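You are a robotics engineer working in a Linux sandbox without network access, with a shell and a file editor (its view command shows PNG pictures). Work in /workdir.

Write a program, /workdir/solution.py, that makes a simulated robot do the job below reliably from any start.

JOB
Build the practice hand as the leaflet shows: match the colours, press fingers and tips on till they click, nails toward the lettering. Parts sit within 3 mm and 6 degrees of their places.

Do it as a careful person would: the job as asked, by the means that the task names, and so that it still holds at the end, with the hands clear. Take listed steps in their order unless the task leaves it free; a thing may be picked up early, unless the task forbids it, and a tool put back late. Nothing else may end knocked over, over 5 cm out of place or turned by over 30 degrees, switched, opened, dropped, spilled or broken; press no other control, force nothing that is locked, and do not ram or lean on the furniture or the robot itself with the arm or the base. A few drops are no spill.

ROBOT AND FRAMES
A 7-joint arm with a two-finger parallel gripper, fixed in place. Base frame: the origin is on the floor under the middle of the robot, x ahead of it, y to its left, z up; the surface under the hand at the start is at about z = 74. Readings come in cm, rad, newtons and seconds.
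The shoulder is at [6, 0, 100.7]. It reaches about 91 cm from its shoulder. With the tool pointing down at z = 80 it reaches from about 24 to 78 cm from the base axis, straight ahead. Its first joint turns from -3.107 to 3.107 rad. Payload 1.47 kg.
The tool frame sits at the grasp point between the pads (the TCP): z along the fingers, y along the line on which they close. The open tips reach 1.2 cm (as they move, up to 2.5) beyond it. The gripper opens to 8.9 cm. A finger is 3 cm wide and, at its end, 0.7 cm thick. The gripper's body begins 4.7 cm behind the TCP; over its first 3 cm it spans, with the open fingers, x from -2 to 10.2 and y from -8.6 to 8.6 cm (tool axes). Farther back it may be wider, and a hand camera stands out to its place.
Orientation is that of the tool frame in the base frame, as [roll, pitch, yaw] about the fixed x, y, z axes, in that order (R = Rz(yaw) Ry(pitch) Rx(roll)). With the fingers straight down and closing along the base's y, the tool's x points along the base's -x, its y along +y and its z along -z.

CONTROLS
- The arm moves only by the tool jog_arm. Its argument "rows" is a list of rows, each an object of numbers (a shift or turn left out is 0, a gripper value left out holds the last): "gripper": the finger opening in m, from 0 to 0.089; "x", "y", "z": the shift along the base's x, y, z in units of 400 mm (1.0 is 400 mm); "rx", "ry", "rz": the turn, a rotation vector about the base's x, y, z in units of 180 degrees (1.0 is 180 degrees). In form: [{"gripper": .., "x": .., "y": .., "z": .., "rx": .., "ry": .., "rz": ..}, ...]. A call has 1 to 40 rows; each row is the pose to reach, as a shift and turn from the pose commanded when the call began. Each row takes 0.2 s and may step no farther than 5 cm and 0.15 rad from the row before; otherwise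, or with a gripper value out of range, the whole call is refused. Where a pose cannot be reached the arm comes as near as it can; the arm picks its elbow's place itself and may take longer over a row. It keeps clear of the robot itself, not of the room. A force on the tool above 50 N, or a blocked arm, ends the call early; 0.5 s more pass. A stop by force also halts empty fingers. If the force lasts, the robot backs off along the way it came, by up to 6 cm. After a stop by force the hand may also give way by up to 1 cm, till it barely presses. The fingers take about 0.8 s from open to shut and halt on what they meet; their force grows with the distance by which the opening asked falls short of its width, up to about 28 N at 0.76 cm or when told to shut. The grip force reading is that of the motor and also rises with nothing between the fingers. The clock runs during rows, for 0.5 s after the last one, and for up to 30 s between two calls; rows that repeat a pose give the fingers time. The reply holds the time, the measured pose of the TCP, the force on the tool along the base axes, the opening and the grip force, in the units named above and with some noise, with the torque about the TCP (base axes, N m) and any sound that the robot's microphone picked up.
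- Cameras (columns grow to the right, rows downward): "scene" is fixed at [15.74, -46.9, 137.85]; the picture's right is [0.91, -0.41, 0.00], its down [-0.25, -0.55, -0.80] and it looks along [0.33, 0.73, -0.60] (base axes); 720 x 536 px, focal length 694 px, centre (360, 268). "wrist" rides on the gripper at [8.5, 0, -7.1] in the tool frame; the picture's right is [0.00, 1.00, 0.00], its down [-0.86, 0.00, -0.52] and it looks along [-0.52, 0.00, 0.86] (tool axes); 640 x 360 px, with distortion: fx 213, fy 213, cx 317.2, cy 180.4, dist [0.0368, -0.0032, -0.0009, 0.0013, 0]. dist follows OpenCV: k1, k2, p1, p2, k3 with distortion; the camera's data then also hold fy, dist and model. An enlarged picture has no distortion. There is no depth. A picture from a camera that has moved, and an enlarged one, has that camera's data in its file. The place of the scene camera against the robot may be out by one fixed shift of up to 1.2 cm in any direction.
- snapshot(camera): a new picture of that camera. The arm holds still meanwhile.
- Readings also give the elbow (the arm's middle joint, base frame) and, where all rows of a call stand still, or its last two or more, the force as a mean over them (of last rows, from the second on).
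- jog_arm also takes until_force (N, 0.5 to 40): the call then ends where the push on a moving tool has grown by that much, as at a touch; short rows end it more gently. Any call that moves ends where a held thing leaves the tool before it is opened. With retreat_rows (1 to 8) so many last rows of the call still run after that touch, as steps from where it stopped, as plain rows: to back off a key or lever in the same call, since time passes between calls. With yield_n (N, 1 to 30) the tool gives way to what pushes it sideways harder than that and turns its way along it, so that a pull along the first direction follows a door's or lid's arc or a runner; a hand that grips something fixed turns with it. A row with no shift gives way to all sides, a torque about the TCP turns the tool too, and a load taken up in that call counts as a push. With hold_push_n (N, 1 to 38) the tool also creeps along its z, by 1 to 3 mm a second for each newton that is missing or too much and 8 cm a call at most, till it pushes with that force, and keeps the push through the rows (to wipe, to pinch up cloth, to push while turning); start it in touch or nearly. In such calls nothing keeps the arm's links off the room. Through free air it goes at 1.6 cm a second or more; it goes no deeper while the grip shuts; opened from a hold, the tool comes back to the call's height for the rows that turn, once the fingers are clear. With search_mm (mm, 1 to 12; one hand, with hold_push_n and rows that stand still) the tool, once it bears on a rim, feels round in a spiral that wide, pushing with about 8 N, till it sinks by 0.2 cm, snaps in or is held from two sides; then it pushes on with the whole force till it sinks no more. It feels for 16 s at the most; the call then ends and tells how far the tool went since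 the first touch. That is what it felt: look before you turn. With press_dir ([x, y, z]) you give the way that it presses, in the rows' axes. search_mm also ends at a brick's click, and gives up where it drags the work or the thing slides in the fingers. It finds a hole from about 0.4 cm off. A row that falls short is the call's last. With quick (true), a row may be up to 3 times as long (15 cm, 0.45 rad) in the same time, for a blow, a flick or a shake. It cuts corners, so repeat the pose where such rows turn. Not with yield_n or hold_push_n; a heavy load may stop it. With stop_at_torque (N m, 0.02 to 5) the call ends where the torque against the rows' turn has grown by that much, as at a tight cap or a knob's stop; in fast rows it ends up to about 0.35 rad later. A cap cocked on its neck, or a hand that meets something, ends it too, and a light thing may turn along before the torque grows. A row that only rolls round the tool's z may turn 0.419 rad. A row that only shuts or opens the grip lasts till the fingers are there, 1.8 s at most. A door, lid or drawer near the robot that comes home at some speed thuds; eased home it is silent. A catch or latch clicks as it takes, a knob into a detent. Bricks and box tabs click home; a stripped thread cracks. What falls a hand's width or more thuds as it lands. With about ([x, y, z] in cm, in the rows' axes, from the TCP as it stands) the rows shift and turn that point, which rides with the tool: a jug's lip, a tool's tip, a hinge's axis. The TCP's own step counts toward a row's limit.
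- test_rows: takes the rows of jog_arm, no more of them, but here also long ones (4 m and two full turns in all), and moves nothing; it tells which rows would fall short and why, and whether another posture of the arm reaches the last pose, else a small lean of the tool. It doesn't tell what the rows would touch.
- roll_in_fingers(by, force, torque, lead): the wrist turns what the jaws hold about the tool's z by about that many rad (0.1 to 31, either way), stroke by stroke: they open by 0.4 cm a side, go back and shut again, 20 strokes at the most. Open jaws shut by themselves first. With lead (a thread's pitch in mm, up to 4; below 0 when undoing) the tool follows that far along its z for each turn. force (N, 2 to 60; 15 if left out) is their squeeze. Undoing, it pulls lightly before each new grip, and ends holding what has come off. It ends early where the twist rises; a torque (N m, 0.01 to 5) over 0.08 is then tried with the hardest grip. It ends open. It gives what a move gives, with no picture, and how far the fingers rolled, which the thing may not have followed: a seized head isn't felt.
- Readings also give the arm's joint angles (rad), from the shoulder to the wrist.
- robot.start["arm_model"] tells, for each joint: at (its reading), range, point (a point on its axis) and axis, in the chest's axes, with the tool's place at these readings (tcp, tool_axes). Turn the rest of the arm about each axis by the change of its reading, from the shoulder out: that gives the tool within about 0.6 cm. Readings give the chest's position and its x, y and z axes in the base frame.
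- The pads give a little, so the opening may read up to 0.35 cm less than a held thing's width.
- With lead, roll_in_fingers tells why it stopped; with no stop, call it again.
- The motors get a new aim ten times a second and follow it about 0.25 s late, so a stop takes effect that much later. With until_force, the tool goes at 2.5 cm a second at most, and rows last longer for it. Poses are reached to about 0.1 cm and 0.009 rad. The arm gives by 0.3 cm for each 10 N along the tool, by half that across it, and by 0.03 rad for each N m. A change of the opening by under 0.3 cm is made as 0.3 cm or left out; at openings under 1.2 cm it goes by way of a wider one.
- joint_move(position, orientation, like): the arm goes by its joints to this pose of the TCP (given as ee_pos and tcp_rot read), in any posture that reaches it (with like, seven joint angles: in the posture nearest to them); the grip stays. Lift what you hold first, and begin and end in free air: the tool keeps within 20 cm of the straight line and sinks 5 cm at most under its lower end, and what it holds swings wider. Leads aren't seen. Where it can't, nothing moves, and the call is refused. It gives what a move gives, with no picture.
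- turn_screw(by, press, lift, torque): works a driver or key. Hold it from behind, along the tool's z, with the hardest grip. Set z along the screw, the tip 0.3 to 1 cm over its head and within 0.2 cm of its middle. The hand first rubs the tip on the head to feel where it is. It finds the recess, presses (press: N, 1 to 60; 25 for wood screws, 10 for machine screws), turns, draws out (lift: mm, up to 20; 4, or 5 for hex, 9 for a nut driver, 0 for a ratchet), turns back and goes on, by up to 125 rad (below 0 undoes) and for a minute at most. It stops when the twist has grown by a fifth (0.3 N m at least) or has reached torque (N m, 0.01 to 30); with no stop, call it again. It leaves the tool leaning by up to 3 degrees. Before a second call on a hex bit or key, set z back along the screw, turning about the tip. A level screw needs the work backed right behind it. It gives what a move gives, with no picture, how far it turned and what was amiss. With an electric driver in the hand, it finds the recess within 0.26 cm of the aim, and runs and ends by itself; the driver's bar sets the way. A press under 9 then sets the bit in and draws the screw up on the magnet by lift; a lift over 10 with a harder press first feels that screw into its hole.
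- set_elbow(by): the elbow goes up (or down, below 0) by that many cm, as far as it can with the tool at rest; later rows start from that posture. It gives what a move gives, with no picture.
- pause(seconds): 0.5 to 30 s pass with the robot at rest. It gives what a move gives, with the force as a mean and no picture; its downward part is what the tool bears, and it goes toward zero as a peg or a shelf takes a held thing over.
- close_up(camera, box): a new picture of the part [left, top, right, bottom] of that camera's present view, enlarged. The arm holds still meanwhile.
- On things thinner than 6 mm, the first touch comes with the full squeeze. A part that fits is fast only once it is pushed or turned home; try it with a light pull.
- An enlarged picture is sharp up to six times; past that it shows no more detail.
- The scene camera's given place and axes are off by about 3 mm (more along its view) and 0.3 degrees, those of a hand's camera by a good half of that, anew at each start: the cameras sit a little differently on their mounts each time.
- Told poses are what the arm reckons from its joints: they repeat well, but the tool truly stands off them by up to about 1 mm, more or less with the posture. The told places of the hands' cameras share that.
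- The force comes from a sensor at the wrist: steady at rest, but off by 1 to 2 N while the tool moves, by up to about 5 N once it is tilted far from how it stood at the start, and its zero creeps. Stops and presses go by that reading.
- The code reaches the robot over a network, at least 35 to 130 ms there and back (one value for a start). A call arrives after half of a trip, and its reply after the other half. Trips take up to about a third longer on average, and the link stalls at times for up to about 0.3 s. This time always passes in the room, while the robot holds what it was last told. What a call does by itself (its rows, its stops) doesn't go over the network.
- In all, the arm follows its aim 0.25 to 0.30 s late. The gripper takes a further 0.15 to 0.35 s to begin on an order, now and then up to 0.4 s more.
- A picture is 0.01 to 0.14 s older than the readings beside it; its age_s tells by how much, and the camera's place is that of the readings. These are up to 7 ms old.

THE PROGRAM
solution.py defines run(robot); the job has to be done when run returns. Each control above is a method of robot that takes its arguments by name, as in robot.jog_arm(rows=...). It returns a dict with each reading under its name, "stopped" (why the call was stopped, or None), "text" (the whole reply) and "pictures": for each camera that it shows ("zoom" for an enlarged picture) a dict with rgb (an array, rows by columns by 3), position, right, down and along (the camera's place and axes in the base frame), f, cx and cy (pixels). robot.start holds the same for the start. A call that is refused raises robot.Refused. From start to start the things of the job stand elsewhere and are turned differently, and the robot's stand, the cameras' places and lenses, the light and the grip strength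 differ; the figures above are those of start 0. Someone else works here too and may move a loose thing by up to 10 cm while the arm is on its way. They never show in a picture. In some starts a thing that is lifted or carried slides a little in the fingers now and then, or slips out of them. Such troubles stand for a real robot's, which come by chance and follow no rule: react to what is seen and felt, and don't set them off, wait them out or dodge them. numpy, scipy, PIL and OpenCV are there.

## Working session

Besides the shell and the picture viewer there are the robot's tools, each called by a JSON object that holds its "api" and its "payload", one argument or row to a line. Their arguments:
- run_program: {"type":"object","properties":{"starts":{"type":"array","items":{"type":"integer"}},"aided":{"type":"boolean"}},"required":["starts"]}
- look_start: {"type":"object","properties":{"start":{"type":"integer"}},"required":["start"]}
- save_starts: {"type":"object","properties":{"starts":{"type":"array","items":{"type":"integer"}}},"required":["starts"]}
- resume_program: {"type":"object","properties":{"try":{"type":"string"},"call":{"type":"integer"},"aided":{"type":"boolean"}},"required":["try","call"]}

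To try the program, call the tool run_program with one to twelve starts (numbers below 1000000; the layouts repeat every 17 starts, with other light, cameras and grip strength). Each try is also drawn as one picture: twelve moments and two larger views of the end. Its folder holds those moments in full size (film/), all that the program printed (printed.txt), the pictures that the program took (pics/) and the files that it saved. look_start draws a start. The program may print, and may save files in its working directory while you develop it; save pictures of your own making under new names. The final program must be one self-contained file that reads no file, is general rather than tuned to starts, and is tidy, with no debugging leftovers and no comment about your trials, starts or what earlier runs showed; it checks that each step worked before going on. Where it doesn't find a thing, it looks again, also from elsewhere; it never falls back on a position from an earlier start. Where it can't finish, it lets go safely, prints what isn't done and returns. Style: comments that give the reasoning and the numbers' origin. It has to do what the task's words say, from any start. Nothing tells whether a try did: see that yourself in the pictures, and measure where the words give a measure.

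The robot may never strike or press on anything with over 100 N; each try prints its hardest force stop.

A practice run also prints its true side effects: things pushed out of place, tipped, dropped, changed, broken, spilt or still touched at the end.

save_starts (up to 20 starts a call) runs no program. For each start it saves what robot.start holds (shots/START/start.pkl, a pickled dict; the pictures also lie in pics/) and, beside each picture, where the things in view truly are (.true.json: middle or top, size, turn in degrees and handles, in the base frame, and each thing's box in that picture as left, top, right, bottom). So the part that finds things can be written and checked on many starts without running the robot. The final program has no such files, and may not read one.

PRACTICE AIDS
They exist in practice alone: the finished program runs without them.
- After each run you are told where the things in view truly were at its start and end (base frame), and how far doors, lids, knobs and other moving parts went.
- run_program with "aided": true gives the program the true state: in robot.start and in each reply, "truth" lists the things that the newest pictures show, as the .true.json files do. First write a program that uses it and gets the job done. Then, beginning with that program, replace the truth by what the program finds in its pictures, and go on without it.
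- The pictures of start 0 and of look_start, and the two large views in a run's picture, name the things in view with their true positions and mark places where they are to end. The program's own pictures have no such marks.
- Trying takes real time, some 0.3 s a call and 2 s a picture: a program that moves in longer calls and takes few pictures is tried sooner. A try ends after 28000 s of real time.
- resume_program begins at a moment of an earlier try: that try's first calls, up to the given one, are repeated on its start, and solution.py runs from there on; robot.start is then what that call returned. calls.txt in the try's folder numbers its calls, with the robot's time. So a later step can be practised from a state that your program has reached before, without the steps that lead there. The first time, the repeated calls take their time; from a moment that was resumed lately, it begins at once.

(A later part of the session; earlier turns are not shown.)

```bash
cd /workdir && cat src/h_plan.py
```

```text
# ---------------------------------------------------------------- planning

# use: "fit" goes on to the seat; "stand" sets a lying part upright; "shift" moves it as it is.
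Grasp = namedtuple("Grasp", "merit use tool held width opening joints", defaults=(None, None))


def pinches(pose, line, across, leans, depths, bite=0.26):
    """Ways to pinch a part along a line in it (two ends), the jaws closing along across:
    (tool, lean, length of the line between the pads).  The pads' lower corner goes so deep
    under the line's middle; the hand leans to either side, its camera up or down.  The line
    counts where the tips reach past it by bite: the rubber ends 1.1 mm short of them, and
    another 1.5 mm are for errors."""
    line = carry(pose, np.linspace(*line, 21))
    length = np.linalg.norm(line[-1] - line[0])
    up = pose[:3, 2] if abs(pose[2, 2]) > 0.7 else np.cross(pose[:3, 2], across)
    up = unit(up) * np.sign(up[2])
    grip = frame(np.column_stack([np.cross(across, up), across, up]), line[10])
    places = np.arange(-length / 2 - 0.5, length / 2 + 2.6, 0.25)
    for side, lean, x, depth in itertools.product((0, 180), leans, places, depths):
        tips = grip @ turn(Z, side) @ shift(x, 0, -depth) @ turn(Y, lean) @ shift(-1.58, 0, 0) @ DOWN
        local = carry(inverse(tips), line)
        covered = length * np.mean((np.abs(local[:, 0]) < 1.3) & (local[:, 2] < -bite))
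        if covered > 0.4:
            for camera in (0, 180):
                yield tips @ turn(Z, camera), lean, covered


def drop(held, opening):
    """How far a part falls from a hand that stands it up and goes down till it touches."""
    return max(0.0, -hand_at(inverse(held), opening)[:, 2].min())


def grasps(part, pose, aside=0.0):
    """All ways to take a part at a pose, whatever is around it, the best first.
    aside: how far along the part's x the pads are to lie when it is fitted."""
    found, lies = [], abs(pose[2, 2]) < 0.7

    def add(merit, use, tips, width, pose=pose):
        tool = tips @ shift(0, 0, -jaw_tip(width))
        found.append(Grasp(merit, use, tool, inverse(tool) @ pose, width))

    if part.kind in ("finger", "tip"):
        if part.kind == "finger":
            width, top = sum(FINGER_RADII[part.colour]) + 0.06, FINGER_LENGTH[part.colour] - 0.1
        else:       # a tip narrows from 1.7 cm up; its nail stands out to one side
            width, top = 2 * TIP_RADIUS[part.colour] + NAIL_RISE, 1.7
        if lies:
            line, across = (0.1 * Z, top * Z), unit(np.cross(Z, pose[:3, 2]))
            for tips, lean, covered in pinches(pose, line, across, (0, 12, 25, 30, 36, 45), (0.9, 0.75, 0.6)):
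                add(min(covered, 1.5) - 0.02 * lean - 4, "shift", tips, width)
                falls = drop(found[-1].held, width) if angle(tips[:3, 2], -pose[:3, 2]) < 71 else np.inf
                # A tip that falls by 7 mm has three times the energy that it needs to topple.
                if falls < 0.9:
                    add(min(covered, 1.1) - 1.4 * falls ** 2, "stand", tips, width)
            # Beside a pin or a board's edge the jaws get down no farther than to its axis.  The
            # rubber still holds a round part 20 degrees above its widest, enough to move it.
            for depth in np.arange(0.45, -0.2, -0.1):
                for tips, lean, covered in pinches(pose, line, across, (0, 10), (depth,), -0.18):
                    add(min(covered, 1.5) - 0.02 * lean + 3 * depth - 6, "shift", tips, width)
            # Alongside something taller it is taken by its ends: by the nail, if that is in the way.
            level = frame(np.column_stack([across, pose[:3, 2], np.cross(across, pose[:3, 2])]), pose[:3, 3])
            for tips, lean, covered in pinches(level, (-0.3 * X, 0.3 * X), pose[:3, 2], (0, 15, 30, 45), (0.6, 0.8)):
                x, y, z = carry(inverse(tips) @ pose, part.solid.points).T
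                ends = y[(np.abs(x) < 1.6) & (z < 0)]
                add(covered - 0.02 * lean - 0.3 * abs(x.mean()) - 5.5 - (part.kind == "tip"), "shift",
                    tips @ shift(0, (ends.min() + ends.max()) / 2, 0), np.ptp(ends))
            return sorted(found, key=lambda g: -g.merit)
        # In the hand the jaws must close from front to back, or the neighbours are in the way.
        # A lean lengthens the arm's reach by 4 mm a degree, and gets the body off a tall neighbour.
        low = max(0.3, top - 3.4)
        middle = -NAIL_RISE / 2 * (part.kind == "tip")
        for yaw in range(0, 360, 15):
            turned = pose @ turn(Z, yaw)
            if part.kind == "finger" or yaw == 0:
                for camera, lean in itertools.product((0, 180), (0, 8, -8, 16, -16, 28, -28)):
                    tips = turned @ tool_pose((aside, middle, low + 0.02 * abs(lean)), camera, lean)
                    add(-0.1 * abs(lean), "fit", tips, width, turned)
            for lean in (0, 25, 45):
                add(-3 - 0.02 * lean, "shift", turned @ tool_pose((0, 0, low + 0.03 * lean), 0, -lean), width)
    elif part.kind == "ring":
        for yaw in range(0, 180, 15):
            across = (pose @ turn(Z, yaw))[:3, 0]
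            width = np.ptp(part.solid.points @ turn(Z, yaw)[:3, 0])
            # Across a diagonal the ring may turn in the jaws, and in a deep grip their tips would
            # meet the base: such grips only move it.
            for merit, use, depths in ((0, "fit", (0.5,)), (-3 - (yaw % 90 > 0), "shift", (0.55, 0.7))):
                for tips, lean, covered in pinches(pose, (0.35 * Z, 1.1 * Z), across,
                                                   (0, 15, 30, 40, 50, 58), depths):
                    off = abs(carry(inverse(tips), carry(pose, 0.7 * Z))[0])
                    if off < 1.0 and (use == "shift" or yaw % 90 == 0):
                        add(merit + covered - 0.02 * lean - 0.3 * off + 0.14 * (5.8 - width), use, tips, width)
    else:
        pegs, pegs_width = (9.1 * Z, 9.9 * Z), 2 * (PALM_PEGS["purple"][0] + PEG_RADIUS)
        if lies:
            # It is stood up by its pegs, the outer ones if there is room.  The pads go down 2.7 mm
            # from its top: as it is lifted it swings down till that bears on them.
            up = pose[:3, 1] * np.sign(pose[2, 1])
            axes = np.column_stack([pose[:3, 2], np.cross(up, pose[:3, 2]), up])
            for first, last, depth, camera, lean in itertools.product(
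                    ("orange", "green"), ("purple", "blue"), (1.0, 0.8, 0.6), (0, 180), (0, 8, -8)):
                left, right = PALM_PEGS[first][0], PALM_PEGS[last][0]
                edge = frame(axes, carry(pose, [(left + right) / 2, 0, 9.27 + 0.015 * abs(lean)]))
                tips = edge @ turn(Y, lean) @ shift(1.58, 0, -depth) @ DOWN
                add(0.5 * (right - left) + 3 * depth - 6.3 - 0.06 * abs(lean) - (camera == 0), "stand",
                    tips @ turn(Z, camera), right - left + 2 * PEG_RADIUS)
        else:
            for yaw, lean in itertools.product((0, 180), (0, 10, 20, 30, 40, -10, -20, -30, -40)):
                tips = pose @ tool_pose((0, 0, 7.0), yaw, lean) @ shift(0, 0, 2.0)
                add(-0.03 * abs(lean), "fit", tips, 3.2)
                add(-0.03 * abs(lean) - 3, "shift", tips, 3.2)
            for tips, lean, covered in pinches(pose, pegs, pose[:3, 0], (0, 15, 25, 35, 45), (0.35, 0.5)):
                add(covered - 0.02 * lean - 4.5, "shift", tips, pegs_width)
    return sorted(found, key=lambda g: -g.merit)


class Planner:
    """Finds postures, paths, grasps and free places."""

    def __init__(self, arm, world):
        self.arm, self.chain, self.world = arm, arm.chain, world

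    def bearing(self, point):
        return heading(point - self.chain.shoulder)

    def distance(self, point):
        return np.linalg.norm((point - self.chain.shoulder)[:2])

    def awkward(self, point):
        """A cost for a place that is near the robot, far from it or toward the mast."""
        away = self.distance(point)
        return 0.1 * max(0, away - 54) + 0.3 * max(0, 34 - away) + 0.05 * max(0, self.bearing(point) - 65)

    def posture(self, tool, clutter, guess=None, slack=0.0):
        """Easy joint angles for a pose, with the arm clear of the table and of its own stand;
        or None."""
        ahead = np.radians(self.bearing(tool[:3, 3]))
        if np.linalg.norm(carry(tool, -24.7 * Z) - self.chain.shoulder) > 73:      # the links' length
            return None
        guesses = [[ahead, 0.5, 0, 1.5, roll, 1.1, 0] for roll in (0, 1.5, -1.5)]
        for start in guesses if guess is None else [guess]:
            joints = self.chain.solve(tool, start)
            if (joints is not None and self.chain.easy(joints, slack) and clutter.spares(self.chain, joints)
                    and self.distance(self.chain.forward(joints)[1][4]) > 18):
                return joints

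    def present(self):
        """The arm's posture as it would be with the elbow up."""
        joints = self.chain.solve(self.arm.aim, self.arm.joints)
        return self.arm.joints if joints is None else joints

    def load(self, tool, opening, cargo):
        """The points of the hand and of what it holds, given as (solid, pose in the tool)."""
        points = hand_at(tool, opening)
        return np.vstack([points, carry(tool @ cargo[1], cargo[0].points)]) if cargo else points

    def above(self, tool, opening, cargo, clutter, least):
        """The lowest pose over one, by least or more, from which the hand is free to travel."""
        lack = clutter.lack(self.load(tool, opening, cargo), 1.0)
        return shift((least + max(0, np.ceil(lack - least))) * Z) @ tool

    def reach(self, tool, opening, cargo, clutter, slack=0.0):
        """The posture for a pose that the arm can also come down to; or None."""
        joints = self.posture(tool, clutter, slack=slack)
        if joints is not None and self.posture(self.above(tool, opening, cargo, clutter, 5),
                                               clutter, joints, slack) is not None:
            return joints

    def leg(self, start, end, clutter, cargo, opening):
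        """The tool's poses, a row apart, while the joints turn evenly from one (pose, joint
        angles) to another; or None if that way is not clear."""
        change = end[1] - start[1]
        shares = np.linspace(0, 1, 4 + int(np.abs(change[:6]).max() / 0.04 + abs(change[6]) / 0.2))
        errors = [pose[:3, 3] - self.chain.forward(joints)[0][:3, 3] for pose, joints in (start, end)]

        def at(share):
            error = (1 - share) * errors[0] + share * errors[1]
            return shift(error) @ self.chain.forward(start[1] + share * change)[0]

        tools = [at(share) for share in shares]
        for share, tool in zip(shares[1:-1], tools[1:-1]):
            # The margin grows with the distance from the ends.
            spare = min(2.0, 0.4 * apart(tool, start[0]), 0.4 * apart(tool, end[0]))
            points = self.load(shift(-spare * Z) @ tool, opening, cargo)
            if (clutter.room(points) < 0.5 or clutter.gap(points) < 0.8
                    or not clutter.spares(self.chain, start[1] + share * change)):
                return None
        # On the way down the tool goes at half speed: there the table would back a knock.
        rows = np.cumsum([0] + [max(apart(a, b) / 4.0, twist(a, b) / 7, (a[2, 3] - b[2, 3]) / 2.0)
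                                for a, b in zip(tools, tools[1:])])
        marks = np.linspace(0, rows[-1], int(rows[-1]) + 2)[1:-1]
        # The arm lags and would cut the corner at the end: it gets a row to catch up.
        return [at(share) for share in np.interp(marks, rows, shares)] + [end[0]] * 2

    def route(self, goal, joints, clutter, cargo, opening):
        """The poses of a clear way to a goal, as low as it may be: up, across and down."""
        ends = ((self.arm.aim, self.present()), (goal, joints))
        for height in min(self.arm.tool[2, 3], goal[2, 3]) + np.array([0, 4, 8, 12, 17, 23, 30, 38]):
            stops = [ends[0]]
            for tool, angles in ends:
                rise = height - tool[2, 3]
                inward = unit((self.chain.shoulder - tool[:3, 3]) * [1, 1, 0])
                for back in (0, 0.3 * rise, 0.7 * rise) * bool(rise > 1):
                    raised = shift(rise * Z + back * inward) @ tool
                    there = self.chain.solve(raised, angles)
                    if there is not None and abs(there[6] - angles[6]) < 1 and self.chain.easy(there, 0.2):
                        stops.append((raised, there))
                        break
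            stops.append(ends[1])
            poses = []
            for start, end in zip(stops, stops[1:]):
                leg = self.leg(start, end, clutter, cargo, opening)
                if leg is None:
                    break
                poses += leg
            else:
                return poses[:-1]

    def skim(self, goal, joints, clutter, cargo, opening):
        """The poses of a way for a held part, or None.  It goes straight and follows the height
        of what is under it: a round part that falls far may roll off the table."""
        start, first = self.arm.aim, self.present()
        change = joints - first
        shares = np.linspace(0, 1, 4 + int(2 * apart(start, goal) + np.abs(change).max() / 0.06))

        def poses(shares, places):
            return [frame(self.chain.forward(first + share * change)[0][:3, :3], place)
                    for share, place in zip(shares, places)]

        def rows(tools):        # at 15 cm a second; downward at 10
            return np.cumsum([0] + [max(apart(a, b) / 3, twist(a, b) / 7, (a[2, 3] - b[2, 3]) / 2)
                                    for a, b in zip(tools, tools[1:])])

        ways = []
        for along in (shares, 3 * shares - 2, 3 * shares):      # it turns on the way, first or last
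            places = start[:3, 3] + np.outer(np.clip(along, 0, 1), (goal - start)[:3, 3])
            needs = [tool[2, 3] + clutter.lack(self.load(tool, opening, cargo), 2.0)
                     for tool in poses(shares, places)]
            needs = np.array([max(needs[0], start[2, 3]), *needs[1:-1], max(needs[-1], goal[2, 3])])
            marks = rows(poses(shares, places * [1, 1, 0]))
            places[:, 2] = np.max(needs - 3.5 * np.abs(marks[:, None] - marks), axis=1)
            track = np.column_stack([[0, *shares, 1], [start[:3, 3], *places, goal[:3, 3]]])
            marks = rows(poses(track[:, 0], track[:, 1:]))
            track = np.column_stack([np.interp(np.linspace(0, marks[-1], int(marks[-1]) + 2)[1:-1], marks, column)
                                     for column in track.T])
            ways.append(poses(track[:, 0], track[:, 1:]) + [goal])
        for way in sorted(ways, key=lambda way: sum(tool[2, 3] - self.world.level for tool in way)):
            angles = first
            for tool in way:
                angles, before = self.posture(tool, clutter, angles, 0.2), angles
                if angles is None or np.abs(angles - before).max() > 0.5:
                    break
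            else:
                return way

    def viewpoint(self, target, yaw, slant, distance, off, clutter, cargo=None, screens=()):
        """A free pose and posture with the camera at a distance from a target, as near as may be
        to a yaw and to a slant of its line of sight (toward the camera's side).  That line runs
        at least off degrees from the fingers' direction, and past the screens."""
        wishes = itertools.product(range(-180, 180, 15), (0, 12, 24, 36, 48, -12, -24, -36, -48), (0, 5, 11))
        best = (np.inf, None)
        for cost, turned, slanted, more in sorted(
                (abs(turned) / 40 + abs(slanted - slant) / 25 + more / 6, turned, slanted, more)
                for turned, slanted, more in wishes):
            if cost >= best[0] - 0.2:
                break
            # The picture begins at -9 degrees; beyond 24 a held thing may be in the way.
            tool = tool_pose((0, 0, 0), yaw + turned, np.clip(0, off - slanted, 24 - slanted))
            sight = (turn(Z, yaw + turned) @ turn(Y, -slanted))[:3, 2]
            eye = target + (distance + more) * sight
            tool = shift(eye - self.arm.camera(tool)[:3, 3]) @ tool
            points = self.load(tool, self.arm.opening, cargo)
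            if (clutter.room(points) >= 2 and clutter.gap(points) > 2
                    and first_met(screens, eye, -sight[None])[0][0] > distance + more - 1.2):
                joints = self.posture(tool, clutter)
                if joints is not None and cost + 2 * self.chain.strain(joints) < best[0]:
                    best = cost + 2 * self.chain.strain(joints), (tool, joints)
        return best[1]

    def at_seat(self, tool, opening, cargo, clutter, slack=0.0):
        """The posture for a pose at a seat; or None.  There the jaws graze the neighbours, so
        only the hand behind them has to have room."""
        behind = hand_at(np.eye(4), opening)[:, 2] < -2
        if clutter.room(hand_at(tool, opening)[behind]) >= 0.25:
            return self.reach(tool, opening, cargo, clutter, slack)

    def seats(self, part, grasp, clutter, slack=0.0):
        """The tool poses and postures that put a held part in its seat, the handiest first."""
        tools = [self.world.seat(part) @ turn(Z, yaw) @ inverse(grasp.held)
                 for yaw in ((0, 180) if part.kind == "ring" else (0,))]
        found = [(tool, self.at_seat(tool, grasp.width + 1, (part.solid, grasp.held), clutter, slack))
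                 for tool in tools]
        return sorted((seat for seat in found if seat[1] is not None), key=lambda t: self.chain.strain(t[1]))

    def aside(self, part):
        """The pads are nearly as wide as the gap between two neighbours: keep off a tall one."""
        if part.kind not in ("finger", "tip"):
            return 0.0
        seat = self.world.seat(part)
        tall = [carry(inverse(seat), p.pose[:3, 3])[0] for p in self.world.parts[3:] if p.built
                and p.colour != part.colour and carry(p.pose, p.solid.points)[:, 2].max() > seat[2, 3] + 0.3]
        tall += [2.0] * (part.colour == "red")          # the palm stands beside the thumb
        return -0.25 * sum({np.sign(x) for x in tall if abs(x) < 2.6})

    def grasp(self, part, pose=None, uses=("fit", "stand", "shift"), like=None, within=180, clutter=None):
        """The best grasp that has room, is in reach and leads on; or None.  Of good ones it takes
        one that is turned little from the pose like, and by within degrees at most."""
        misses, pose = (part.misses, part.pose) if pose is None else ([], pose)
        clutter = clutter or self.world.clutter(part)
        own = Clutter([(part.solid, pose)], [], 0)
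        fair, postures, onward = [], {}, {}
        for grasp in grasps(part, pose, self.aside(part)):
            if fair and grasp.merit < max(g.merit for g in fair):
                break
            turned = 0 if like is None else twist(like, grasp.tool)
            shut = hand_at(grasp.tool, grasp.width)
            if grasp.use not in uses or turned > within or clutter.gap(shut) < 0.06:
                continue
            room, opening = 0, None
            for gap in (0.6, 0.4, 0.28):
                wide = min(grasp.width + 2 * gap + 0.4 * (part.kind == "palm"), 8.8)
                points = hand_at(grasp.tool, wide)
                free = min(clutter.room(points), clutter.room(shut), own.room(points), gap - 0.1)
                if free > room and clutter.gap(points) > 0.06:
                    room, opening = free, wide
            if not room:
                continue
            # Grasps that differ only by a shift share their postures.
            here, there = (tuple(np.round(pose[:3, :2], 2).ravel()) for pose in (grasp.tool, grasp.held))
            if grasp.use == "fit" and there not in onward:
                onward[there] = [joints for _, joints in self.seats(part, grasp, clutter)][:1]
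            if grasp.use == "fit" and not onward[there]:
                continue
            if here not in postures:
                postures[here] = self.reach(grasp.tool, opening, None, clutter)
            joints = postures[here]
            if joints is not None:
                missed = sum(twist(miss, grasp.tool) < 4 and apart(miss, grasp.tool) < 0.45 for miss in misses)
                cost = (1.5 * (0.5 - room) + 1.5 * missed + 0.003 * turned + self.chain.strain(joints)
                        + self.chain.strain(onward[there][0] if grasp.use == "fit" else joints))
                fair.append(grasp._replace(merit=grasp.merit - cost, opening=opening, joints=joints))
        return max(fair, key=lambda g: g.merit, default=None)

    def blocker(self, part, *waiting):
        """A loose part that can be taken and has to go before another can; or None."""
        around = self.world.loose(part.centre(), 14, part, *waiting)
        for count, other in enumerate(around, 1):
            if self.grasp(part, clutter=self.world.clutter(part, *around[:count])):
                return other if self.grasp(other, uses=("stand", "shift")) else self.blocker(other, part, *waiting)

    def escapes(self, part, clutter):
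        """Level ways on which a loose part can slide to where there is more room, the best first."""
        world = self.world
        things, body = world.things(part), carry(part.pose, surface(part.solid.corners, 0.5))
        around = np.vstack([carry(pose, surface(solid.corners, 1.0)) for solid, pose in things])
        around = around[np.linalg.norm((around - part.centre())[:, :2], axis=1) < 25]

        def caught(way):        # it climbs a step of 3 mm
            return sum(solid.contains(pose, body + way + 0.3 * Z).sum() for solid, pose in things + world.boards)

        def merit(way):         # the hand needs 1 cm beside a thing for each 3 cm of that one's height
            points = body[::len(body) // 30 + 1] + way
            room = np.linalg.norm(points[:, None, :2] - around[:, :2], axis=2) - (around[:, 2] - world.level) / 3
            centre = part.centre() + way
            rolls = np.linalg.norm(np.cross(unit(way), part.pose[:3, 2])) * (part.kind in ("finger", "tip"))
            return (np.mean(room.min(1, initial=3)) + min(world.inside(centre), 3) - 3 * self.awkward(centre)
                    - 0.05 * np.linalg.norm(way) - rolls)

        def frees(way):
            pose = shift(way) @ part.pose
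            return self.grasp(part, shift(-world.gap(part, pose) * Z) @ pose, clutter=clutter)

        ways, most = [], caught(np.zeros(3))
        for towards in range(0, 360, 15):
            line = np.outer(np.arange(1, 11), turn(Z, towards)[:3, 0])
            ways += list(itertools.takewhile(lambda way: caught(way) <= most, line))[1::2]
        ways.sort(key=merit, reverse=True)
        return sorted(ways[:40], key=lambda way: not frees(way)) + ways[40:]

    def shove(self, part):
        """How the shut jaws can push a part to more room: the tool's first and last pose and the
        posture; or None.  They come down where that is free, and may pass under an overhang."""
        world, centre = self.world, part.centre()
        clutter, everything = world.clutter(part), world.clutter()
        low = np.append(centre[:2], carry(part.pose, part.solid.points)[:, 2].min() + 0.3)
        # The jaws' flat backs push best, and they face the way at yaws of 90 degrees.
        attitudes = list(itertools.product((0, 20, -20, 40, -40, 55), (90, 270, 0, 180, 45, 135, 225, 315)))
        for way, (lean, yaw) in itertools.product(self.escapes(part, clutter), attitudes):
            tool = tool_pose((0, 0, 0), heading(way) + yaw, lean)
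            points = hand_at(tool, 0)
            tool = shift(low - points[points[:, 2] < points[:, 2].min() + 0.05].mean(0)) @ tool
            points = hand_at(tool, 0)
            tips = points[points[:, 2] < centre[2] + 1]
            reach = np.arange(-part.solid.radius - 6, -1, 0.5)[:, None] * unit(way)
            touch = next((at for at in reach if part.solid.contains(part.pose, tips + at).any()), reach[-1])
            for start in (touch - back * unit(way) for back in (1, 2, 3, 5)):
                track = np.linspace(start, touch + way, 20)[:, None]
                rise = max(0, 0.3 + np.max(world.floor(tips + track) - tips[:, 2])) * Z
                if low[2] + rise[2] < centre[2] + 0.1 and everything.room(points + start + rise) >= 0.25:
                    break
            else:
                continue
            first, last = (shift(at[0] + rise) @ tool for at in track[[0, -1]])
            swept = np.vstack(points[points[:, 2] < world.level + 27] + track + rise)
            if any(apart(miss, first) < 1.5 for miss in part.misses) or clutter.gap(swept) < 0.2:
                continue
            swept = swept[swept[:, 2] < clutter.tops[1][clutter.cells(swept)] + 0.25]
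            if not any(solid.contains(pose, swept, 0.2).any() for solid, pose in world.things(part)):
                joints = self.reach(first, 0, None, everything)
                if joints is not None and self.posture(last, clutter, joints) is not None:
                    return first, last, joints

    def regrip(self, part):
        """A grasp of a part that is on its seat, like the one that put it there; or None."""
        clutter, found = self.world.clutter(part), []
        for grasp in grasps(part, part.pose, self.aside(part)):
            if grasp.use == "fit" and twist(grasp.tool @ grasp.held, part.pose) < 1:
                joints = self.at_seat(grasp.tool, grasp.width + 1, None, clutter)
                if joints is not None:
                    found.append(grasp._replace(merit=grasp.merit - twist(grasp.tool, self.arm.tool) / 200,
                                                opening=grasp.width + 1, joints=joints))
        return max(found, key=lambda grasp: grasp.merit, default=None)

    def spots(self, part, clutter, radius, near):
        """Flat, free places on the table, the most suitable first."""
        places = block(*[np.arange(-78, 78, 1.5)] * 2, (0,)) + self.chain.shoulder
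        found = []
        for place, inside in zip(places, self.world.inside(places)):
            if inside > radius and 34 < self.distance(place) < 78:
                place[2] = self.world.floor(place)
                foot, wide = (place + oval(0, r, count=12) for r in (radius, radius + 1.0))
                level = np.all(self.world.floor(wide) == place[2])
                room = min(clutter.room(place + 2.1 * Z + oval(0, r, count=16)) for r in (0, radius, radius + 1))
                if level and room >= 1 and clutter.room(np.vstack([place, foot, wide]) + 0.3 * Z) >= 0.25:
                    # A part within 10 cm of another may be in the way when that one is taken.
                    crowd = sum(10 - np.linalg.norm((other.centre() - place)[:2])
                                for other in self.world.loose(place, 10, part))
                    found.append((0.05 * np.linalg.norm(place - near) + self.awkward(place) + 0.2 * crowd
                                  - 0.5 * room - 0.2 * min(inside, 8), place))
        return [place for _, place in sorted(found, key=lambda t: t[0])]

    def landing(self, part, grasp):
        """Where to set a held part down: the tool's pose and posture there, or None."""
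        clutter = self.world.clutter(part)
        if grasp.use == "stand" or abs((grasp.tool @ grasp.held)[2, 2]) > 0.7:
            attitude = np.eye(4)
        else:       # it stays lying, but level
            was = grasp.tool @ grasp.held
            attitude = turn(unit(np.cross(was[:3, 2], Z)), angle(was[:3, 2], Z) - 90) @ frame(was[:3, :3])
        shape = carry(attitude, part.solid.points)
        lowest = shape[shape[:, 2] < shape[:, 2].min() + 0.5]
        middle = np.append((lowest.min(0) + lowest.max(0))[:2] / 2, shape[:, 2].min())
        radius = np.linalg.norm((lowest - middle)[:, :2], axis=1).max() + 0.7
        attitude = shift(-middle) @ attitude
        falls = drop(grasp.held, grasp.width) if grasp.use == "stand" else 0.0
        tried, possible = [(miss @ grasp.held)[:3, 3] for miss in part.misses], []
        for place in self.spots(part, clutter, radius, self.arm.tool[:3, 3]):
            if any(np.linalg.norm(place - other) < 2.5 for other in tried) or len(possible) > 60:
                continue
            tried.append(place)
            ways = []
            for yaw in range(0, 360, 15):
                pose = upright(place, yaw) @ attitude
                tool = shift(falls * Z) @ pose @ inverse(grasp.held)
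                points = self.load(tool, min(grasp.width + 1.2, 8.8), (part.solid, grasp.held))
                if clutter.room(points) >= 1 and clutter.gap(points) > -0.3:
                    joints = self.reach(tool, grasp.width, (part.solid, grasp.held), clutter)
                    if joints is not None:
                        way = np.abs(joints - self.present()) @ [2, 2, 1, 2, 1, 1, 0.5]
                        ways.append((way + 5 * self.chain.strain(joints), pose, tool, joints))
            for _, pose, tool, joints in sorted(ways, key=lambda t: t[0])[:5]:
                # The part may turn a little as it is let go, and must still be good to take.
                if all(self.grasp(part, upright(place, more) @ shift(-place) @ pose, ("fit", "stand"),
                                  clutter=clutter) for more in (-10, 10)):
                    return tool, joints
                possible.append((tool, joints))
        return possible[0] if possible else None
```

```bash
cd /workdir && cat src/j_build.py; cat exp/trace.py
```

```text
# ---------------------------------------------------------------- building

def in_jaws(part, tool, held, play=0.0):
    """A prior for a held part.  The pads keep it square to them, but a round part may have
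    rolled.  The camera can't tell a shift along the fingers from one across the pads; the
    first is known from the floor, unless the part has slid by about play cm."""
    back, pinch = inverse(tool), carry(inverse(held), 1.5 * Z)

    def prior(pose):
        moved = carry(back @ pose, pinch) - 1.5 * Z
        turned = np.degrees(cv2.Rodrigues((back @ pose @ inverse(held))[:3, :3])[0][:, 0])
        rolled = turned @ held[:3, 2] * (part.kind in ("finger", "tip"))
        turned = (turned - rolled * held[:3, 2]) / [1, 1 + 20 * play, 1]
        return np.hstack([moved / [0.15, 0.12, 0.03 + play], turned, rolled / 8])
    return prior


class Builder(Scout):
    """Takes the parts and puts them together."""
    # The chamfers catch 1.5 mm.  After a miss the aim is varied (cm, along the tool's x and y);
    # x comes first, as the camera tells it least well.
    AIMS = ((0, 0), (0, 0), (0.15, 0), (-0.15, 0), (0, 0.15), (0, -0.15), (0.3, 0), (-0.3, 0))
    PLAIN = 0.85      # a part that sits in the jaws as thought shows this share of its edges
    ASKEW = 3.0       # degrees: the task allows a nail 6, and the pictures are good to 2
    PALM_PLAY = 2.0   # degrees to either side, from the slot's clearance on the post

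    def find_in_jaws(self):
        """Searches for a held part that has slid, or swung about the line on which the jaws
        close.  Returns the best pose and its quality."""
        arm, part, held = self.arm, self.holds, self.grasp.held
        view = arm.view(part.centre(arm.tool @ held), 1.2 * part.solid.radius + 1.0)
        view.shaded = 0.5
        points = carry(held, part.solid.points)
        pinch = min(points, key=lambda point: np.linalg.norm(point - [0, arm.opening / 2, 1.3]))
        best = (None, 0.0)
        for degrees in (0, 15, -15, 30, -30, 50, -50, 70, -70):
            swung = nudge(held, np.radians([0, 0, 0, 0, degrees, 0]), pinch)
            pose, quality = fit(part.solid, arm.tool @ swung, [view], in_jaws(part, arm.tool, swung, 0.4),
                                reaches=(0.9, 0.7, 0.5, 0.35, 0.2, 0.12, 0.08))
            TRACE("held", part, pose, quality, arm.tool @ held, views=[view])
            if quality > max(best[1], self.CLEAR * (degrees != 0)):
                best = pose, quality
            if quality > self.PLAIN:
                break
        return best

    def check_grip(self, play):
        """Measures how the part sits in the jaws, and tells whether it has slid by over play cm.
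        If there is any doubt it is to be set down and taken anew, not fitted."""
        arm, part, grasp = self.arm, self.holds, self.grasp
        arm.settle()
        self.check_hold()
        guess = arm.tool @ grasp.held
        view = self.close_view(part, guess)
        view.shaded = 0.5           # between the jaws the colours are dim
        pose, quality = fit(part.solid, guess, [view], in_jaws(part, arm.tool, grasp.held),
                            reaches=(0.25, 0.2, 0.12, 0.1, 0.08))
        TRACE("held", part, pose, quality, guess, views=[view])
        if quality < self.PLAIN or np.linalg.norm(part.centre(pose) - part.centre(guess)) > play:
            found, better = self.find_in_jaws()
            if better > quality + 0.08:
                pose, quality = found, better
        pose = pose if quality > self.SURE else guess
        slid = np.linalg.norm(part.centre(pose) - part.centre(guess)) > play
        if (slid or quality < 0.7) and grasp.use == "fit" and part.doubts < 3:
            grasp, part.doubts = grasp._replace(use="shift"), part.doubts + 1
        self.grasp = grasp._replace(held=inverse(arm.tool) @ pose)
        return slid

    def let_go(self):
        """Opens the jaws a little, notes where the part is and draws the hand up from it."""
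        part, grasp = self.holds, self.grasp
        part.pose, part.misses = self.arm.tool @ grasp.held, []
        self.holds = self.grasp = None
        self.arm.grip(max(self.arm.opening, grasp.width) + 1.0)
        self.rise(self.world.clutter(), 2)

    def close_on(self, part, grasp):
        """Comes down on a part from straight over it, and grips it."""
        arm = self.arm
        self.move(self.plan.above(grasp.tool, grasp.opening, None, self.world.clutter(), 2),
                  opening=grasp.opening)
        arm.jog(grasp.tool, step=0.5, until_force=self.TOUCH)
        if arm.reply["stopped"]:
            if arm.tool[2, 3] - grasp.tool[2, 3] > 0.25:
                raise Trouble(f"the hand touched something over the {part.name}")
            arm.jog(shift(0.08 * Z) @ arm.tool)         # off the floor
        arm.grip(0.0)
        held = inverse(arm.tool) @ grasp.tool @ grasp.held
        held[1, 3] = grasp.held[1, 3]           # the jaws centre it
        self.holds, self.grasp = part, grasp._replace(held=held)
        if not self.grips():
            self.holds = self.grasp = None
            arm.grip(grasp.opening)
            raise Trouble(f"the jaws missed the {part.name}")

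    def take(self, part, uses=("fit", "stand", "shift")):
        """Picks a part up; tells whether there was room to."""
        plan, world = self.plan, self.world
        grasp = plan.grasp(part, uses=uses)
        if grasp and grasp.use == "fit":
            self.sight(part, grasp)
        self.look_over(part, heading(-grasp.tool[:3, 0]) if grasp else plan.bearing(part.centre()) + 180)
        grasp = plan.grasp(part, uses=uses, like=grasp and grasp.tool)
        if grasp is None:
            return False
        TRACE("grasp", part, grasp)
        try:
            self.arm.grip(grasp.opening)
            self.hover(grasp.tool, grasp.joints, 2)
            # From here the camera sees the part from the side, which shows its nail best.
            if not self.confirm(part, [self.close_view(part)], world.on_floor(part, part.pose, 0.06), 0.55):
                self.follow(part, 5.0)      # from here it takes 5 s till the jaws shut
            better = plan.grasp(part, uses=(grasp.use,), like=grasp.tool, within=25)
            if better is None:
                raise Trouble(f"too little room to take the {part.name} that way")
            grasp = better
            TRACE("grasp", part, grasp)
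            if np.linalg.norm((grasp.tool - self.arm.tool)[:2, 3]) > 1:
                self.hover(grasp.tool, grasp.joints, 2)
            self.close_on(part, grasp)
        except Trouble:
            part.misses.append(grasp.tool)
            raise
        part.pose, part.misses = None, []
        for lift in range(8):       # the palm swings down in the jaws till it hangs free
            self.rise(world.clutter(), 2)
            if not self.check_grip(0.3):
                break
        return True

    def make_room(self, part):
        """Picks up a loose part that is in the way of another, or else pushes that one clear."""
        other = self.plan.blocker(part)
        if other:
            self.take(other, ("stand", "shift"))
            return
        shove = self.plan.shove(part)
        if shove is None:
            raise Stuck(f"no way to take the {part.name}")
        start, end, joints = shove
        TRACE("shove", part, start[:3, 3], (end - start)[:3, 3], start[:3, 2])
        part.misses.append(start)
        self.arm.grip(0.0)
        self.hover(start, joints, 2)
        self.approach(start)
        self.arm.jog(end, step=0.3, until_force=self.TOUCH + 1)
        part.forget()
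        self.arm.jog(start, step=1.0)

    def set_down(self):
        """Puts the held part on a free place, upright if that is what it was taken for."""
        arm, part = self.arm, self.holds
        landing = (self.plan.landing(part, self.grasp._replace(tool=arm.tool))
                   or self.plan.landing(part, self.grasp._replace(tool=arm.tool, use="shift")))
        if landing is None:
            raise Trouble(f"no place for the {part.name}")
        tool, joints = landing
        part.misses.append(tool)            # if this place fails, another is next
        wanted = tool @ self.grasp.held
        self.hover(tool, joints, 2)
        if self.check_grip(0.5):
            raise Trouble(f"the {part.name} has slid in the jaws")
        tool = wanted @ inverse(self.grasp.held)
        self.approach(shift(1.5 * Z) @ tool)
        arm.jog(shift(-1.5 * Z) @ tool, step=0.3, until_force=self.TOUCH - 1)
        TRACE("set down", arm.tool[:3, 3] - tool[:3, 3])
        if self.grips() and not (arm.reply["stopped"] and arm.tool[2, 3] < tool[2, 3] + 0.6):
            raise Trouble(f"the {part.name} does not meet the table where it should")
        self.let_go()
        part.pose = shift(-self.world.gap(part, part.pose) * Z) @ part.pose

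    def sight(self, part, grasp):
        """Looks at a part's post or peg from straight above, where an error of height does no
        harm, with the hand turned as it will be when it brings the part."""
        arm, world = self.arm, self.world
        host, top = world.host(part), world.peg_top(part)
        tool = self.plan.seats(part, grasp, world.clutter(part), 0.12)[0][0]
        self.check_base(top, heading(-tool[:3, 0]), world.things())
        view = arm.view(world.peg_top(part), 3.5 if host.kind == "finger" else 6.5)
        self.trust(host, view, 0.2)

    def trust(self, host, view, cm):
        """Makes sure that what a part goes onto is within about so many cm of where it was, if
        the view shows it."""
        shows = len(outline(host.solid, host.pose, view, self.world.things(host) + self.carried())[0]) > 25
        if shows and not self.confirm(host, [view], self.world.on_seat(host, cm), self.GONE):
            host.right = False
            raise Trouble(f"the {host.name} has moved")

    def aim(self, part):
        """Brings the held part over its post or peg, and takes both in one picture, so that the
        camera's errors cancel.  Returns the tool's pose that seats the part."""
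        world, host = self.world, self.world.host(part)

        def seat():
            seats = self.plan.seats(part, self.grasp, world.clutter(), 0.12)
            if not seats:
                raise Trouble(f"the seat of the {part.name} is out of reach")
            return seats[0]

        self.hover(*seat(), world.depth(part) + 1.4)
        self.check_grip(0.15)
        if self.grasp.use != "fit":
            raise Trouble(f"the {part.name} has slid in the jaws")
        self.trust(host, self.arm.view(world.peg_top(part), 3.5 if host.kind == "finger" else 5), 0.06)
        return seat()[0]

    def height(self):
        """How far the held part is over its seat."""
        return (self.arm.tool @ self.grasp.held)[2, 3] - self.world.seat(self.holds)[2, 3]

    def slide_on(self, part, tool):
        """Lowers the held part onto its post or peg, till it has surely caught."""
        arm, depth = self.arm, self.world.depth(part)
        goal = tool @ shift(*self.AIMS[part.jams % len(self.AIMS)], 0)
        over = shift((depth + 0.3) * Z) @ goal
        self.approach(over)
        arm.settle()
        arm.jog(over, shift(-0.3 * Z) @ goal, step=0.3, until_force=self.TOUCH + 1)
        TRACE("slid", arm.tool[:3, 3] - tool[:3, 3])
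        # A tip sits tight from 2.5 mm on, and a chamfer takes a push too.  On the flat top of
        # the peg a push would only twist the part in the jaws.
        if depth - 0.35 < self.height() < depth - 0.02:
            arm.push(12)
            TRACE("pushed", 12, arm.tool[:3, 3] - tool[:3, 3])
        self.check_hold()
        if self.height() > depth - 0.35:
            part.jams += 1
            arm.jog(shift((depth + 1 - self.height()) * Z) @ arm.tool, step=0.5)
            raise Trouble(f"the {part.name} does not go on")

    def press(self, part):
        """Pushes the held part home, harder step by step, and eases off again.  Ring and palm
        only slide; fingers and tips click at 35 N at the most."""
        arm, clicks = self.arm, part.kind in ("finger", "tip")

        def home():
            return arm.clicks > 0 if clicks else self.height() < 0.25

        for newtons in (14, 20, 26, 32, 38, 38) if clicks else (8, 16):
            # The palm tips on its post under the load, which lowers the outer pegs by 5 mm.
            if not home() and self.height() > -0.9:
                arm.push(newtons)
                TRACE("pushed", newtons, (arm.tool @ self.grasp.held - self.world.seat(part))[:3, 3], arm.clicks)
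        if arm.reply["wrist_force"][2] > 6:
            arm.push(3, 8)
        TRACE("eased", (arm.tool @ self.grasp.held - self.world.seat(part))[:3, 3], arm.clicks)
        part.home = home()
        if self.height() < -0.7 and not (clicks and part.home):
            raise Trouble(f"the {part.name} has missed its place")

    def mount(self):
        """Puts the held part on its seat."""
        part = self.holds
        tool = self.aim(part)
        self.arm.clicks = 0
        self.slide_on(part, tool)
        self.press(part)
        self.let_go()
        part.pose, part.built = self.world.seat(part), True

    def inspect(self, part):
        """Makes sure that a part is on its seat; one that is not counts as loose again."""
        world, yaw = self.world, heading(-self.arm.tool[:3, 0])
        # A tip that is not pressed home may stand proud by up to 9 mm.
        proud = 0.45 * (part.kind == "tip" and not part.home)
        if part is not world.base:
            seat = world.seat(part) @ shift(proud * Z)
            world.move(part, seat @ turn(Z, heading((inverse(seat) @ part.pose)[:3, 0])))
        for turned in (0, 70, 140):
            if turned or not in_sight(part, self.close_view(part), []):
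                self.face(part.centre(), yaw + turned, 36, 11 + 2 * part.solid.radius, 10, world.things(part))
            prior = near(part.pose, [0.05, 0.05, proud], [1, 1, 5]) if proud else world.on_seat(part, 0.12)
            # What was felt to go home needs less proof.
            if self.confirm(part, [self.close_view(part)], prior, self.GONE if part.home else self.SURE):
                TRACE("seated", part)
                return
        self.check_base(carry(part.pose, part.solid.points.max(0) * Z), yaw)
        if part is not world.base:
            world.loosen(part)
            raise Trouble(f"the {part.name} is not on its seat")

    def reseat(self, part):
        """Grips a part on its seat again, turns its nail right and presses it home."""
        arm, world = self.arm, self.world
        grasp = self.plan.regrip(part)
        if grasp is None:
            raise Trouble(f"no way to grip the {part.name} again")
        self.rise(world.clutter(), 2)
        arm.grip(grasp.opening)
        self.hover(grasp.tool, grasp.joints, 2)
        self.close_on(part, grasp)
        arm.clicks = int(part.home)
        try:
            wrong = world.askew(part)
            if abs(wrong) > self.ASKEW / 2:
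                # The palm goes along as far as its play lets it: turn it back afterwards.
                play = np.sign(wrong) * self.PALM_PLAY
                for degrees in (-wrong - play, play):
                    arm.jog(nudge(arm.aim, np.radians([0, 0, 0, 0, 0, degrees]), part.pose[:3, 3]),
                            stop_at_torque=0.4)
            self.press(part)
        finally:
            self.let_go()
            part.pose = world.seat(part)

    def review(self):
        """Looks at the finished hand from the side of the nails, from two places."""
        world = self.world
        tips = [part for part in world.parts if part.kind == "tip"]
        views = []
        for side in (-30, 30):
            self.face(np.mean([tip.centre() for tip in tips], axis=0),
                      heading(world.base.pose[:3, 1]) + side, 36, 17, 10)
            views.append([self.close_view(tip) for tip in tips])
        for tip, pair in zip(tips, zip(*views)):
            tip.right = (self.confirm(tip, pair, world.on_seat(tip, 0.12, 15), 0.5, 0.5)
                         and abs(world.askew(tip)) < self.ASKEW)
            TRACE("seated", tip)

    def lose(self):
        """Deals with a part that has slipped.  If it still hangs in the jaws, it is lowered till
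        it touches something.  If it was right over its peg, it may have fallen onto that."""
        arm, world, part = self.arm, self.world, self.holds
        part.last = part.centre(arm.tool @ self.grasp.held)
        self.holds = self.grasp = None
        arm.grip(0.0)
        if arm.opening > 0.3:
            lowest = world.clutter().gap(hand_at(arm.tool, arm.opening)) - 0.5
            arm.jog(shift(-lowest * Z) @ arm.tool, step=0.5, until_force=self.TOUCH)
        arm.grip(arm.opening + 2.5)
        if world.host(part).built and np.linalg.norm((part.last - part.centre(world.seat(part)))[:2]) < 0.6:
            part.pose, part.built = world.seat(part), True

    def advance(self, part):
        """Does what a part needs next."""
        world = self.world
        for other in world.parts:
            if other.pose is None and other is not self.holds and (other is part or not other.covered):
                self.seek(other, other.last)
        if self.holds and (self.holds is not part or self.grasp.use != "fit"):
            self.set_down()
        elif self.holds:
            self.mount()
        elif not part.built:
            if not self.take(part):
                self.make_room(part)
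        else:
            self.inspect(part)
            part.right = part.home and abs(world.askew(part)) < self.ASKEW
            if not part.right:
                self.reseat(part)

    def build(self):
        """Builds the parts in, in the order of the leaflet, and reviews the hand."""
        steps, troubles, reviews, surveyed = Counter(), Counter(), 0, False
        while True:
            part = next((part for part in self.world.parts if not part.right), None)
            if part is None and reviews == 3:
                return
            steps[part] += 1
            if steps[part] > 60:        # an untroubled part takes five steps at the most
                raise Trouble("too many tries")
            TRACE("build", part, steps[part])
            try:
                if self.holds and not self.grips():
                    self.lose()
                if not surveyed:
                    self.survey()
                    surveyed = True
                elif part:
                    self.advance(part)
                else:
                    reviews += 1
                    self.review()
                    if all(part.right for part in self.world.parts):
                        return
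            except (Trouble, self.arm.robot.Refused) as trouble:
                troubles[part, str(trouble)] += 1
                if troubles[part, str(trouble)] > getattr(trouble, "retries", Trouble.retries):
                    raise
                print(f"Trying again: {trouble}")
                # A slide in the jaws along the camera's line of sight hardly shows: take it anew.
                if self.holds and self.grasp.use == "fit":
                    self.grasp = self.grasp._replace(use="shift")
                if isinstance(trouble, Knock):      # then nothing is certain any more
                    surveyed = False
                    self.arm.jog(shift(10 * Z) @ self.arm.tool, step=1.0, until_force=15)

    def withdraw(self):
        """Sets down what is still in the jaws and takes the hand clear."""
        for attempt in range(3):
            try:
                if self.holds:
                    self.set_down() if self.grips() else self.lose()
                return self.rise(self.world.clutter(), 10)
            except (Trouble, self.arm.robot.Refused) as trouble:
                print(f"While withdrawing: {trouble}")


def run(robot):
    builder = Builder(robot)
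    try:
        builder.build()
    except (Trouble, robot.Refused) as trouble:
        print(f"Giving up: {trouble}")
    builder.withdraw()
    undone = [part.name for part in builder.world.parts[1:] if not part.right]
    print("Not done: " + ", ".join(undone) if undone else "The hand is built.")


# ======== development harness
import pickle, os, time, traceback, glob
NAMES=lambda p:{'base':'hand base','ring':'wrist ring','palm':'plastic palm'}.get(p.kind) or ('plastic thumb' if p.name=='red finger' else p.colour+(' pegged finger' if p.kind=='finger' else ' nailed fingertip'))
KNOWN=('stopped','time_s','ee_pos','tcp_rot','wrist_force','ft_torque','opening','grip_force','joint angles','elbow','chest position','chest axes','text','truth','pictures',"joints allow a turn about the tool's z of")
class G: faults=0; per=Counter(); rng=None; n=0; truth={}; b=None; log=None; t=0; k=0
def R(x,d=2): return '['+' '.join(('%.'+str(d)+'f')%v for v in np.ravel(x))+']'
def LOG(*a):
    G.log.write('%d t%.0f '%(G.n,G.t)+' '.join(R(x) if isinstance(x,np.ndarray) else '%.2f'%x if isinstance(x,float) else str(x) for x in a)+'\n'); G.log.flush()
class Spy:
    def __init__(s,robot): s.robot,s.start,s.Refused=robot,robot.start,robot.Refused
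    def __getattr__(s,name):
        def call(**kw):
            b=G.b
            if FAULT and b and b.holds and b.holds.pose is None and name=='jog_arm' and 'hold_push_n' not in kw and 'gripper' not in kw['rows'][0] and G.faults<FAULT[1] and (kw.get('until_force') is None or b.grasp.use=='fit' and len(kw['rows'])<6):
                k=int(G.rng.geometric(FAULT[0]*(2.5 if b.grasp.use=='fit' else 1)))-1
                if len(FAULT)>2:
                    c=[b.holds.centre(b.arm.aim@b.grasp.held)+40*np.array([r.get(a,0) for a in 'xyz']) for r in kw['rows']]
                    ok=[i for i,x in enumerate(c) if FAULT[2](b.holds,b.grasp.use,np.linalg.norm((x-b.world.base.centre())[:2]),G.per[b.holds.name]) and G.rng.random()<FAULT[0]]
                    k=ok[0] if ok else 999
                if k<len(kw['rows']):
                    G.faults+=1; G.per[b.holds.name]+=1; rows=[dict(r) for r in kw['rows'][:k+3]]
                    for r in rows[k:]: r['gripper']=min(0.089,(b.arm.opening+0.8)/100)
                    r=call(**dict(kw,rows=rows+rows[-1:])) if k else call(rows=[dict(z=0.0,gripper=rows[0]['gripper'])]*2)
                    LOG('FAULT',b.holds.name,b.grasp.use,'row',k,'of',len(kw['rows']),'thud' in str(r.get('heard')),R(carry(inverse(b.world.base.pose),b.holds.centre(shift(np.array(r['ee_pos'])-b.arm.tool[:3,3])@b.arm.tool@b.grasp.held)),1))
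                    r=dict(call(rows=[dict(z=0.0,gripper=0.0)])); r['stopped']='the held thing left the tool'; return r
            try: r=getattr(s.robot,name)(**kw)
            except s.Refused as e: G.n+=1; LOG('  REFUSED',name,e,{k:R(v) for k,v in kw.items() if k!='rows'},R(G.b.arm.joints)); raise
            G.n+=1; G.t=r.get('time_s',G.t)
            for t in r.get('truth') or []: G.truth[t['name']]=dict(t,n=G.n)
            if 'ee_pos' in r:
                o={k:v for k,v in kw.items() if k not in('rows','position','orientation','like','press_dir')}
                LOG('  .',name[:3],len(kw.get('rows',[])) or '',o or '',R(r['ee_pos']),'F',R(r['wrist_force'],1),'o',r['opening'],r['grip_force'],R(r['ft_torque']) if 'hold_push_n' in kw else '',(r['stopped'] or '').replace('the force on the tool changed by as much as was asked','FORCE').split(';')[0][:80],{k:v for k,v in r.items() if k not in KNOWN and not k.startswith('stop') and k!='mean force'} or '')
                if 'search_mm' in kw: LOG('   text',r['text'][:400].replace('\n',' | '))
            return r
        return call
def vs_truth(part,pose):
    t=G.truth.get(NAMES(part))
    if not t: return ''
    return 'T(%d) d%s tilt %.0f/%d yaw %.0f/%d'%(G.n-t['n'],R(part.centre(pose)-t['centre']),angle(pose[:3,2],Z),t['tilt'],heading(pose[:3,0]),t['yaw'])
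def overlay(views,things,tag):
    os.makedirs('ov',exist_ok=True)
    for j,v in enumerate(views):
        im=np.clip(v.rgb[:,:,::-1],0,255).astype(np.uint8).copy()
        for i,(so,T) in enumerate(things):
            try: P,n,c=outline(so,T,v,[t for k,t in enumerate(things) if k!=i])
            except Exception: continue
            for p in v.project(carry(T,P)): im[int(p[1]),int(p[0]):int(p[0])+2]=(255,255,0)
        cv2.imwrite('ov/%04d_%s_%d.jpg'%(G.n,tag.replace(' ','-'),j),im)
def keep(tag,**kw):
    os.makedirs('fits',exist_ok=True); G.k+=1
    kw['views']=[dict(jpg=cv2.imencode('.jpg',np.clip(v.raw[:,:,::-1],0,255).astype(np.uint8),[1,97,cv2.IMWRITE_JPEG_SAMPLING_FACTOR,cv2.IMWRITE_JPEG_SAMPLING_FACTOR_444])[1],f=v.f,c=v.centre,pose=v.pose,hand=getattr(v,'hand_at',None)) for v in kw['views']]
    pickle.dump(dict(kw,state=state(),truth=G.truth),open('fits/%04d_%d_%s.pkl'%(G.n,G.k,tag.replace(' ','-')),'wb'))
_vi=View.__init__
def _init(s,picture,pose,gains=(1,1,1),hand=()):
    _vi(s,picture,pose,gains,hand); s.raw=picture['rgb']
    if hand and G.b: s.hand_at=(G.b.arm.opening,G.b.arm.tool)
View.__init__=_init
def state():
    b=G.b; w=b.world
    return dict(parts=[{k:v for k,v in vars(p).items() if k not in('solid','probes')} for p in w.parts],boards=[p for _,p in w.boards],fixtures=[p for _,p in w.fixtures],
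        mount=b.arm.mount,gains=b.arm.gains,holds=b.holds and b.holds.name,grasp=b.grasp and tuple(b.grasp),tool=b.arm.tool,joints=b.arm.joints,opening=b.arm.opening,n=G.n)
def restore(b,st):
    w=b.world
    for p,d in zip(w.parts,st['parts']): p.right=d['built']; vars(p).update(d)
    w.base.home=w.base.right=True
    w.boards=[(board_solid(B[0]),P) for B,P in zip(BOARDS,st['boards'])]
    w.fixtures=list(zip([pins_solid(*B[1:]) for B in BOARDS]+[leaflet_solid()],st['fixtures']))
    b.arm.mount,b.arm.gains=st['mount'],st['gains']
    b.holds=next((p for p in w.parts if p.name==st['holds']),None); b.grasp=st['grasp'] and Grasp(*st['grasp'])
def TRACE(tag,*a,views=()):
    b=G.b; w=b.world
    if tag=='recognise':
        p,f=a; LOG(tag,p.name,[round(q,2) for q,P in f],vs_truth(p,f[0][1]) if f else '','at',R(carry(inverse(w.base.pose),p.centre(f[0][1])),1) if f and w.base.pose is not None else '')
    elif tag=='confirm':
        p,P,q=a; LOG(tag if views[0].scale(p.centre())>35 or q<0.7 else 'cfm',p.name,'q',q,'v%d'%len(views),'moved',p.centre(P)-p.centre(),'%.1f'%twist(P,p.pose),vs_truth(p,P))
        if views[0].scale(p.centre())>25 or q<0.7:
            overlay(views[-1:],[(p.solid,P)]+w.things(p)+b.carried(),'c_'+p.name); keep('c_'+p.name,name=p.name,pose=P,views=views)
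    elif tag=='held':
        p,P,q,g=a; T=b.arm.tool; LOG(tag,p.name,'q',q,'slid',T[:3,:3].T@(p.centre(P)-p.centre(g)),'turned',R(np.degrees(T[:3,:3].T@rotvec(P@inverse(g))),1),vs_truth(p,P))
        overlay(views,[(p.solid,P)],'h_'+p.name); keep('h_'+p.name,name=p.name,pose=P,views=views)
    elif tag=='grasp':
        p,g=a; LOG(tag,p.name,g.use,'merit',float(g.merit),'lean %.0f'%angle(g.tool[:3,2],-Z),'camz %.2f'%g.tool[2,0],'w',float(g.width),'open',float(g.opening),'q',R(g.joints,1))
    elif tag=='seated':
        p=a[0]; d=inverse(w.seat(p))@p.pose; LOG(tag,p.name,d[:3,3],R(np.degrees(rotvec(d)),1),vs_truth(p,p.pose))
    elif tag=='build':
        LOG('==== build' if a[1]==1 else '  == step',a[0] and a[0].name,a[1],'cpu %.0f'%time.process_time()); os.makedirs('state',exist_ok=True); pickle.dump(state(),open('state/%d.pkl'%G.n,'wb'))
        if STOP and a[0] and a[0].name==STOP and w.boards: raise SystemExit
    elif tag=='travelled':
        LOG('cfm' if abs(a[2]).max()<0.3 else '',tag,a[0],R(a[1],1),R(a[2],1))
    else:
        LOG(tag,*[x.name if isinstance(x,Part) else x for x in a])
        if views:
            overlay(views,w.things()+w.boards*(tag=='survey')+b.carried(),tag)
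            if tag=='survey': keep(tag,views=views)
_print=print
def print(*a):
    if G.log is not __import__('sys').stdout and G.log: LOG('PRINT',*a)
    _print(*a)
_bi=Builder.__init__
def _binit(s,robot):
    _bi(s,robot); G.b=s
    if RESUME:
        restore(s,pickle.load(open('/workdir/runs/%s/state/%d.pkl'%RESUME,'rb'))); s.survey=lambda:delattr(s,'survey'); G.n=RESUME[1]; s.arm.calibrated=True
Builder.__init__=_binit
_run=run
def run(robot):
    G.log=open('log.txt','w'); G.per=Counter(); G.faults=0
    if RESUME:
        st=pickle.load(open('/workdir/runs/%s/start.pkl'%RESUME[0],'rb')); robot.start['arm_model']=st['arm_model']; now=dict(robot.start); robot.start.update(st)
    pickle.dump(dict(robot.start),open('start.pkl','wb'))
    spy=Spy(robot); G.rng=np.random.default_rng(int(robot.start['pictures']['wrist']['rgb'].sum())%100000)
    if RESUME:
        _an=Arm.__init__
        def _ainit(s,r): _an(s,r); s.note(robot.jog_arm(rows=[dict(z=0.0)]))
        Arm.__init__=_ainit
    try: _run(spy)
    except SystemExit: pass
    except Exception: LOG(traceback.format_exc()); _print(traceback.format_exc()[-600:])
    LOG('END cpu %.0f'%time.process_time())
```

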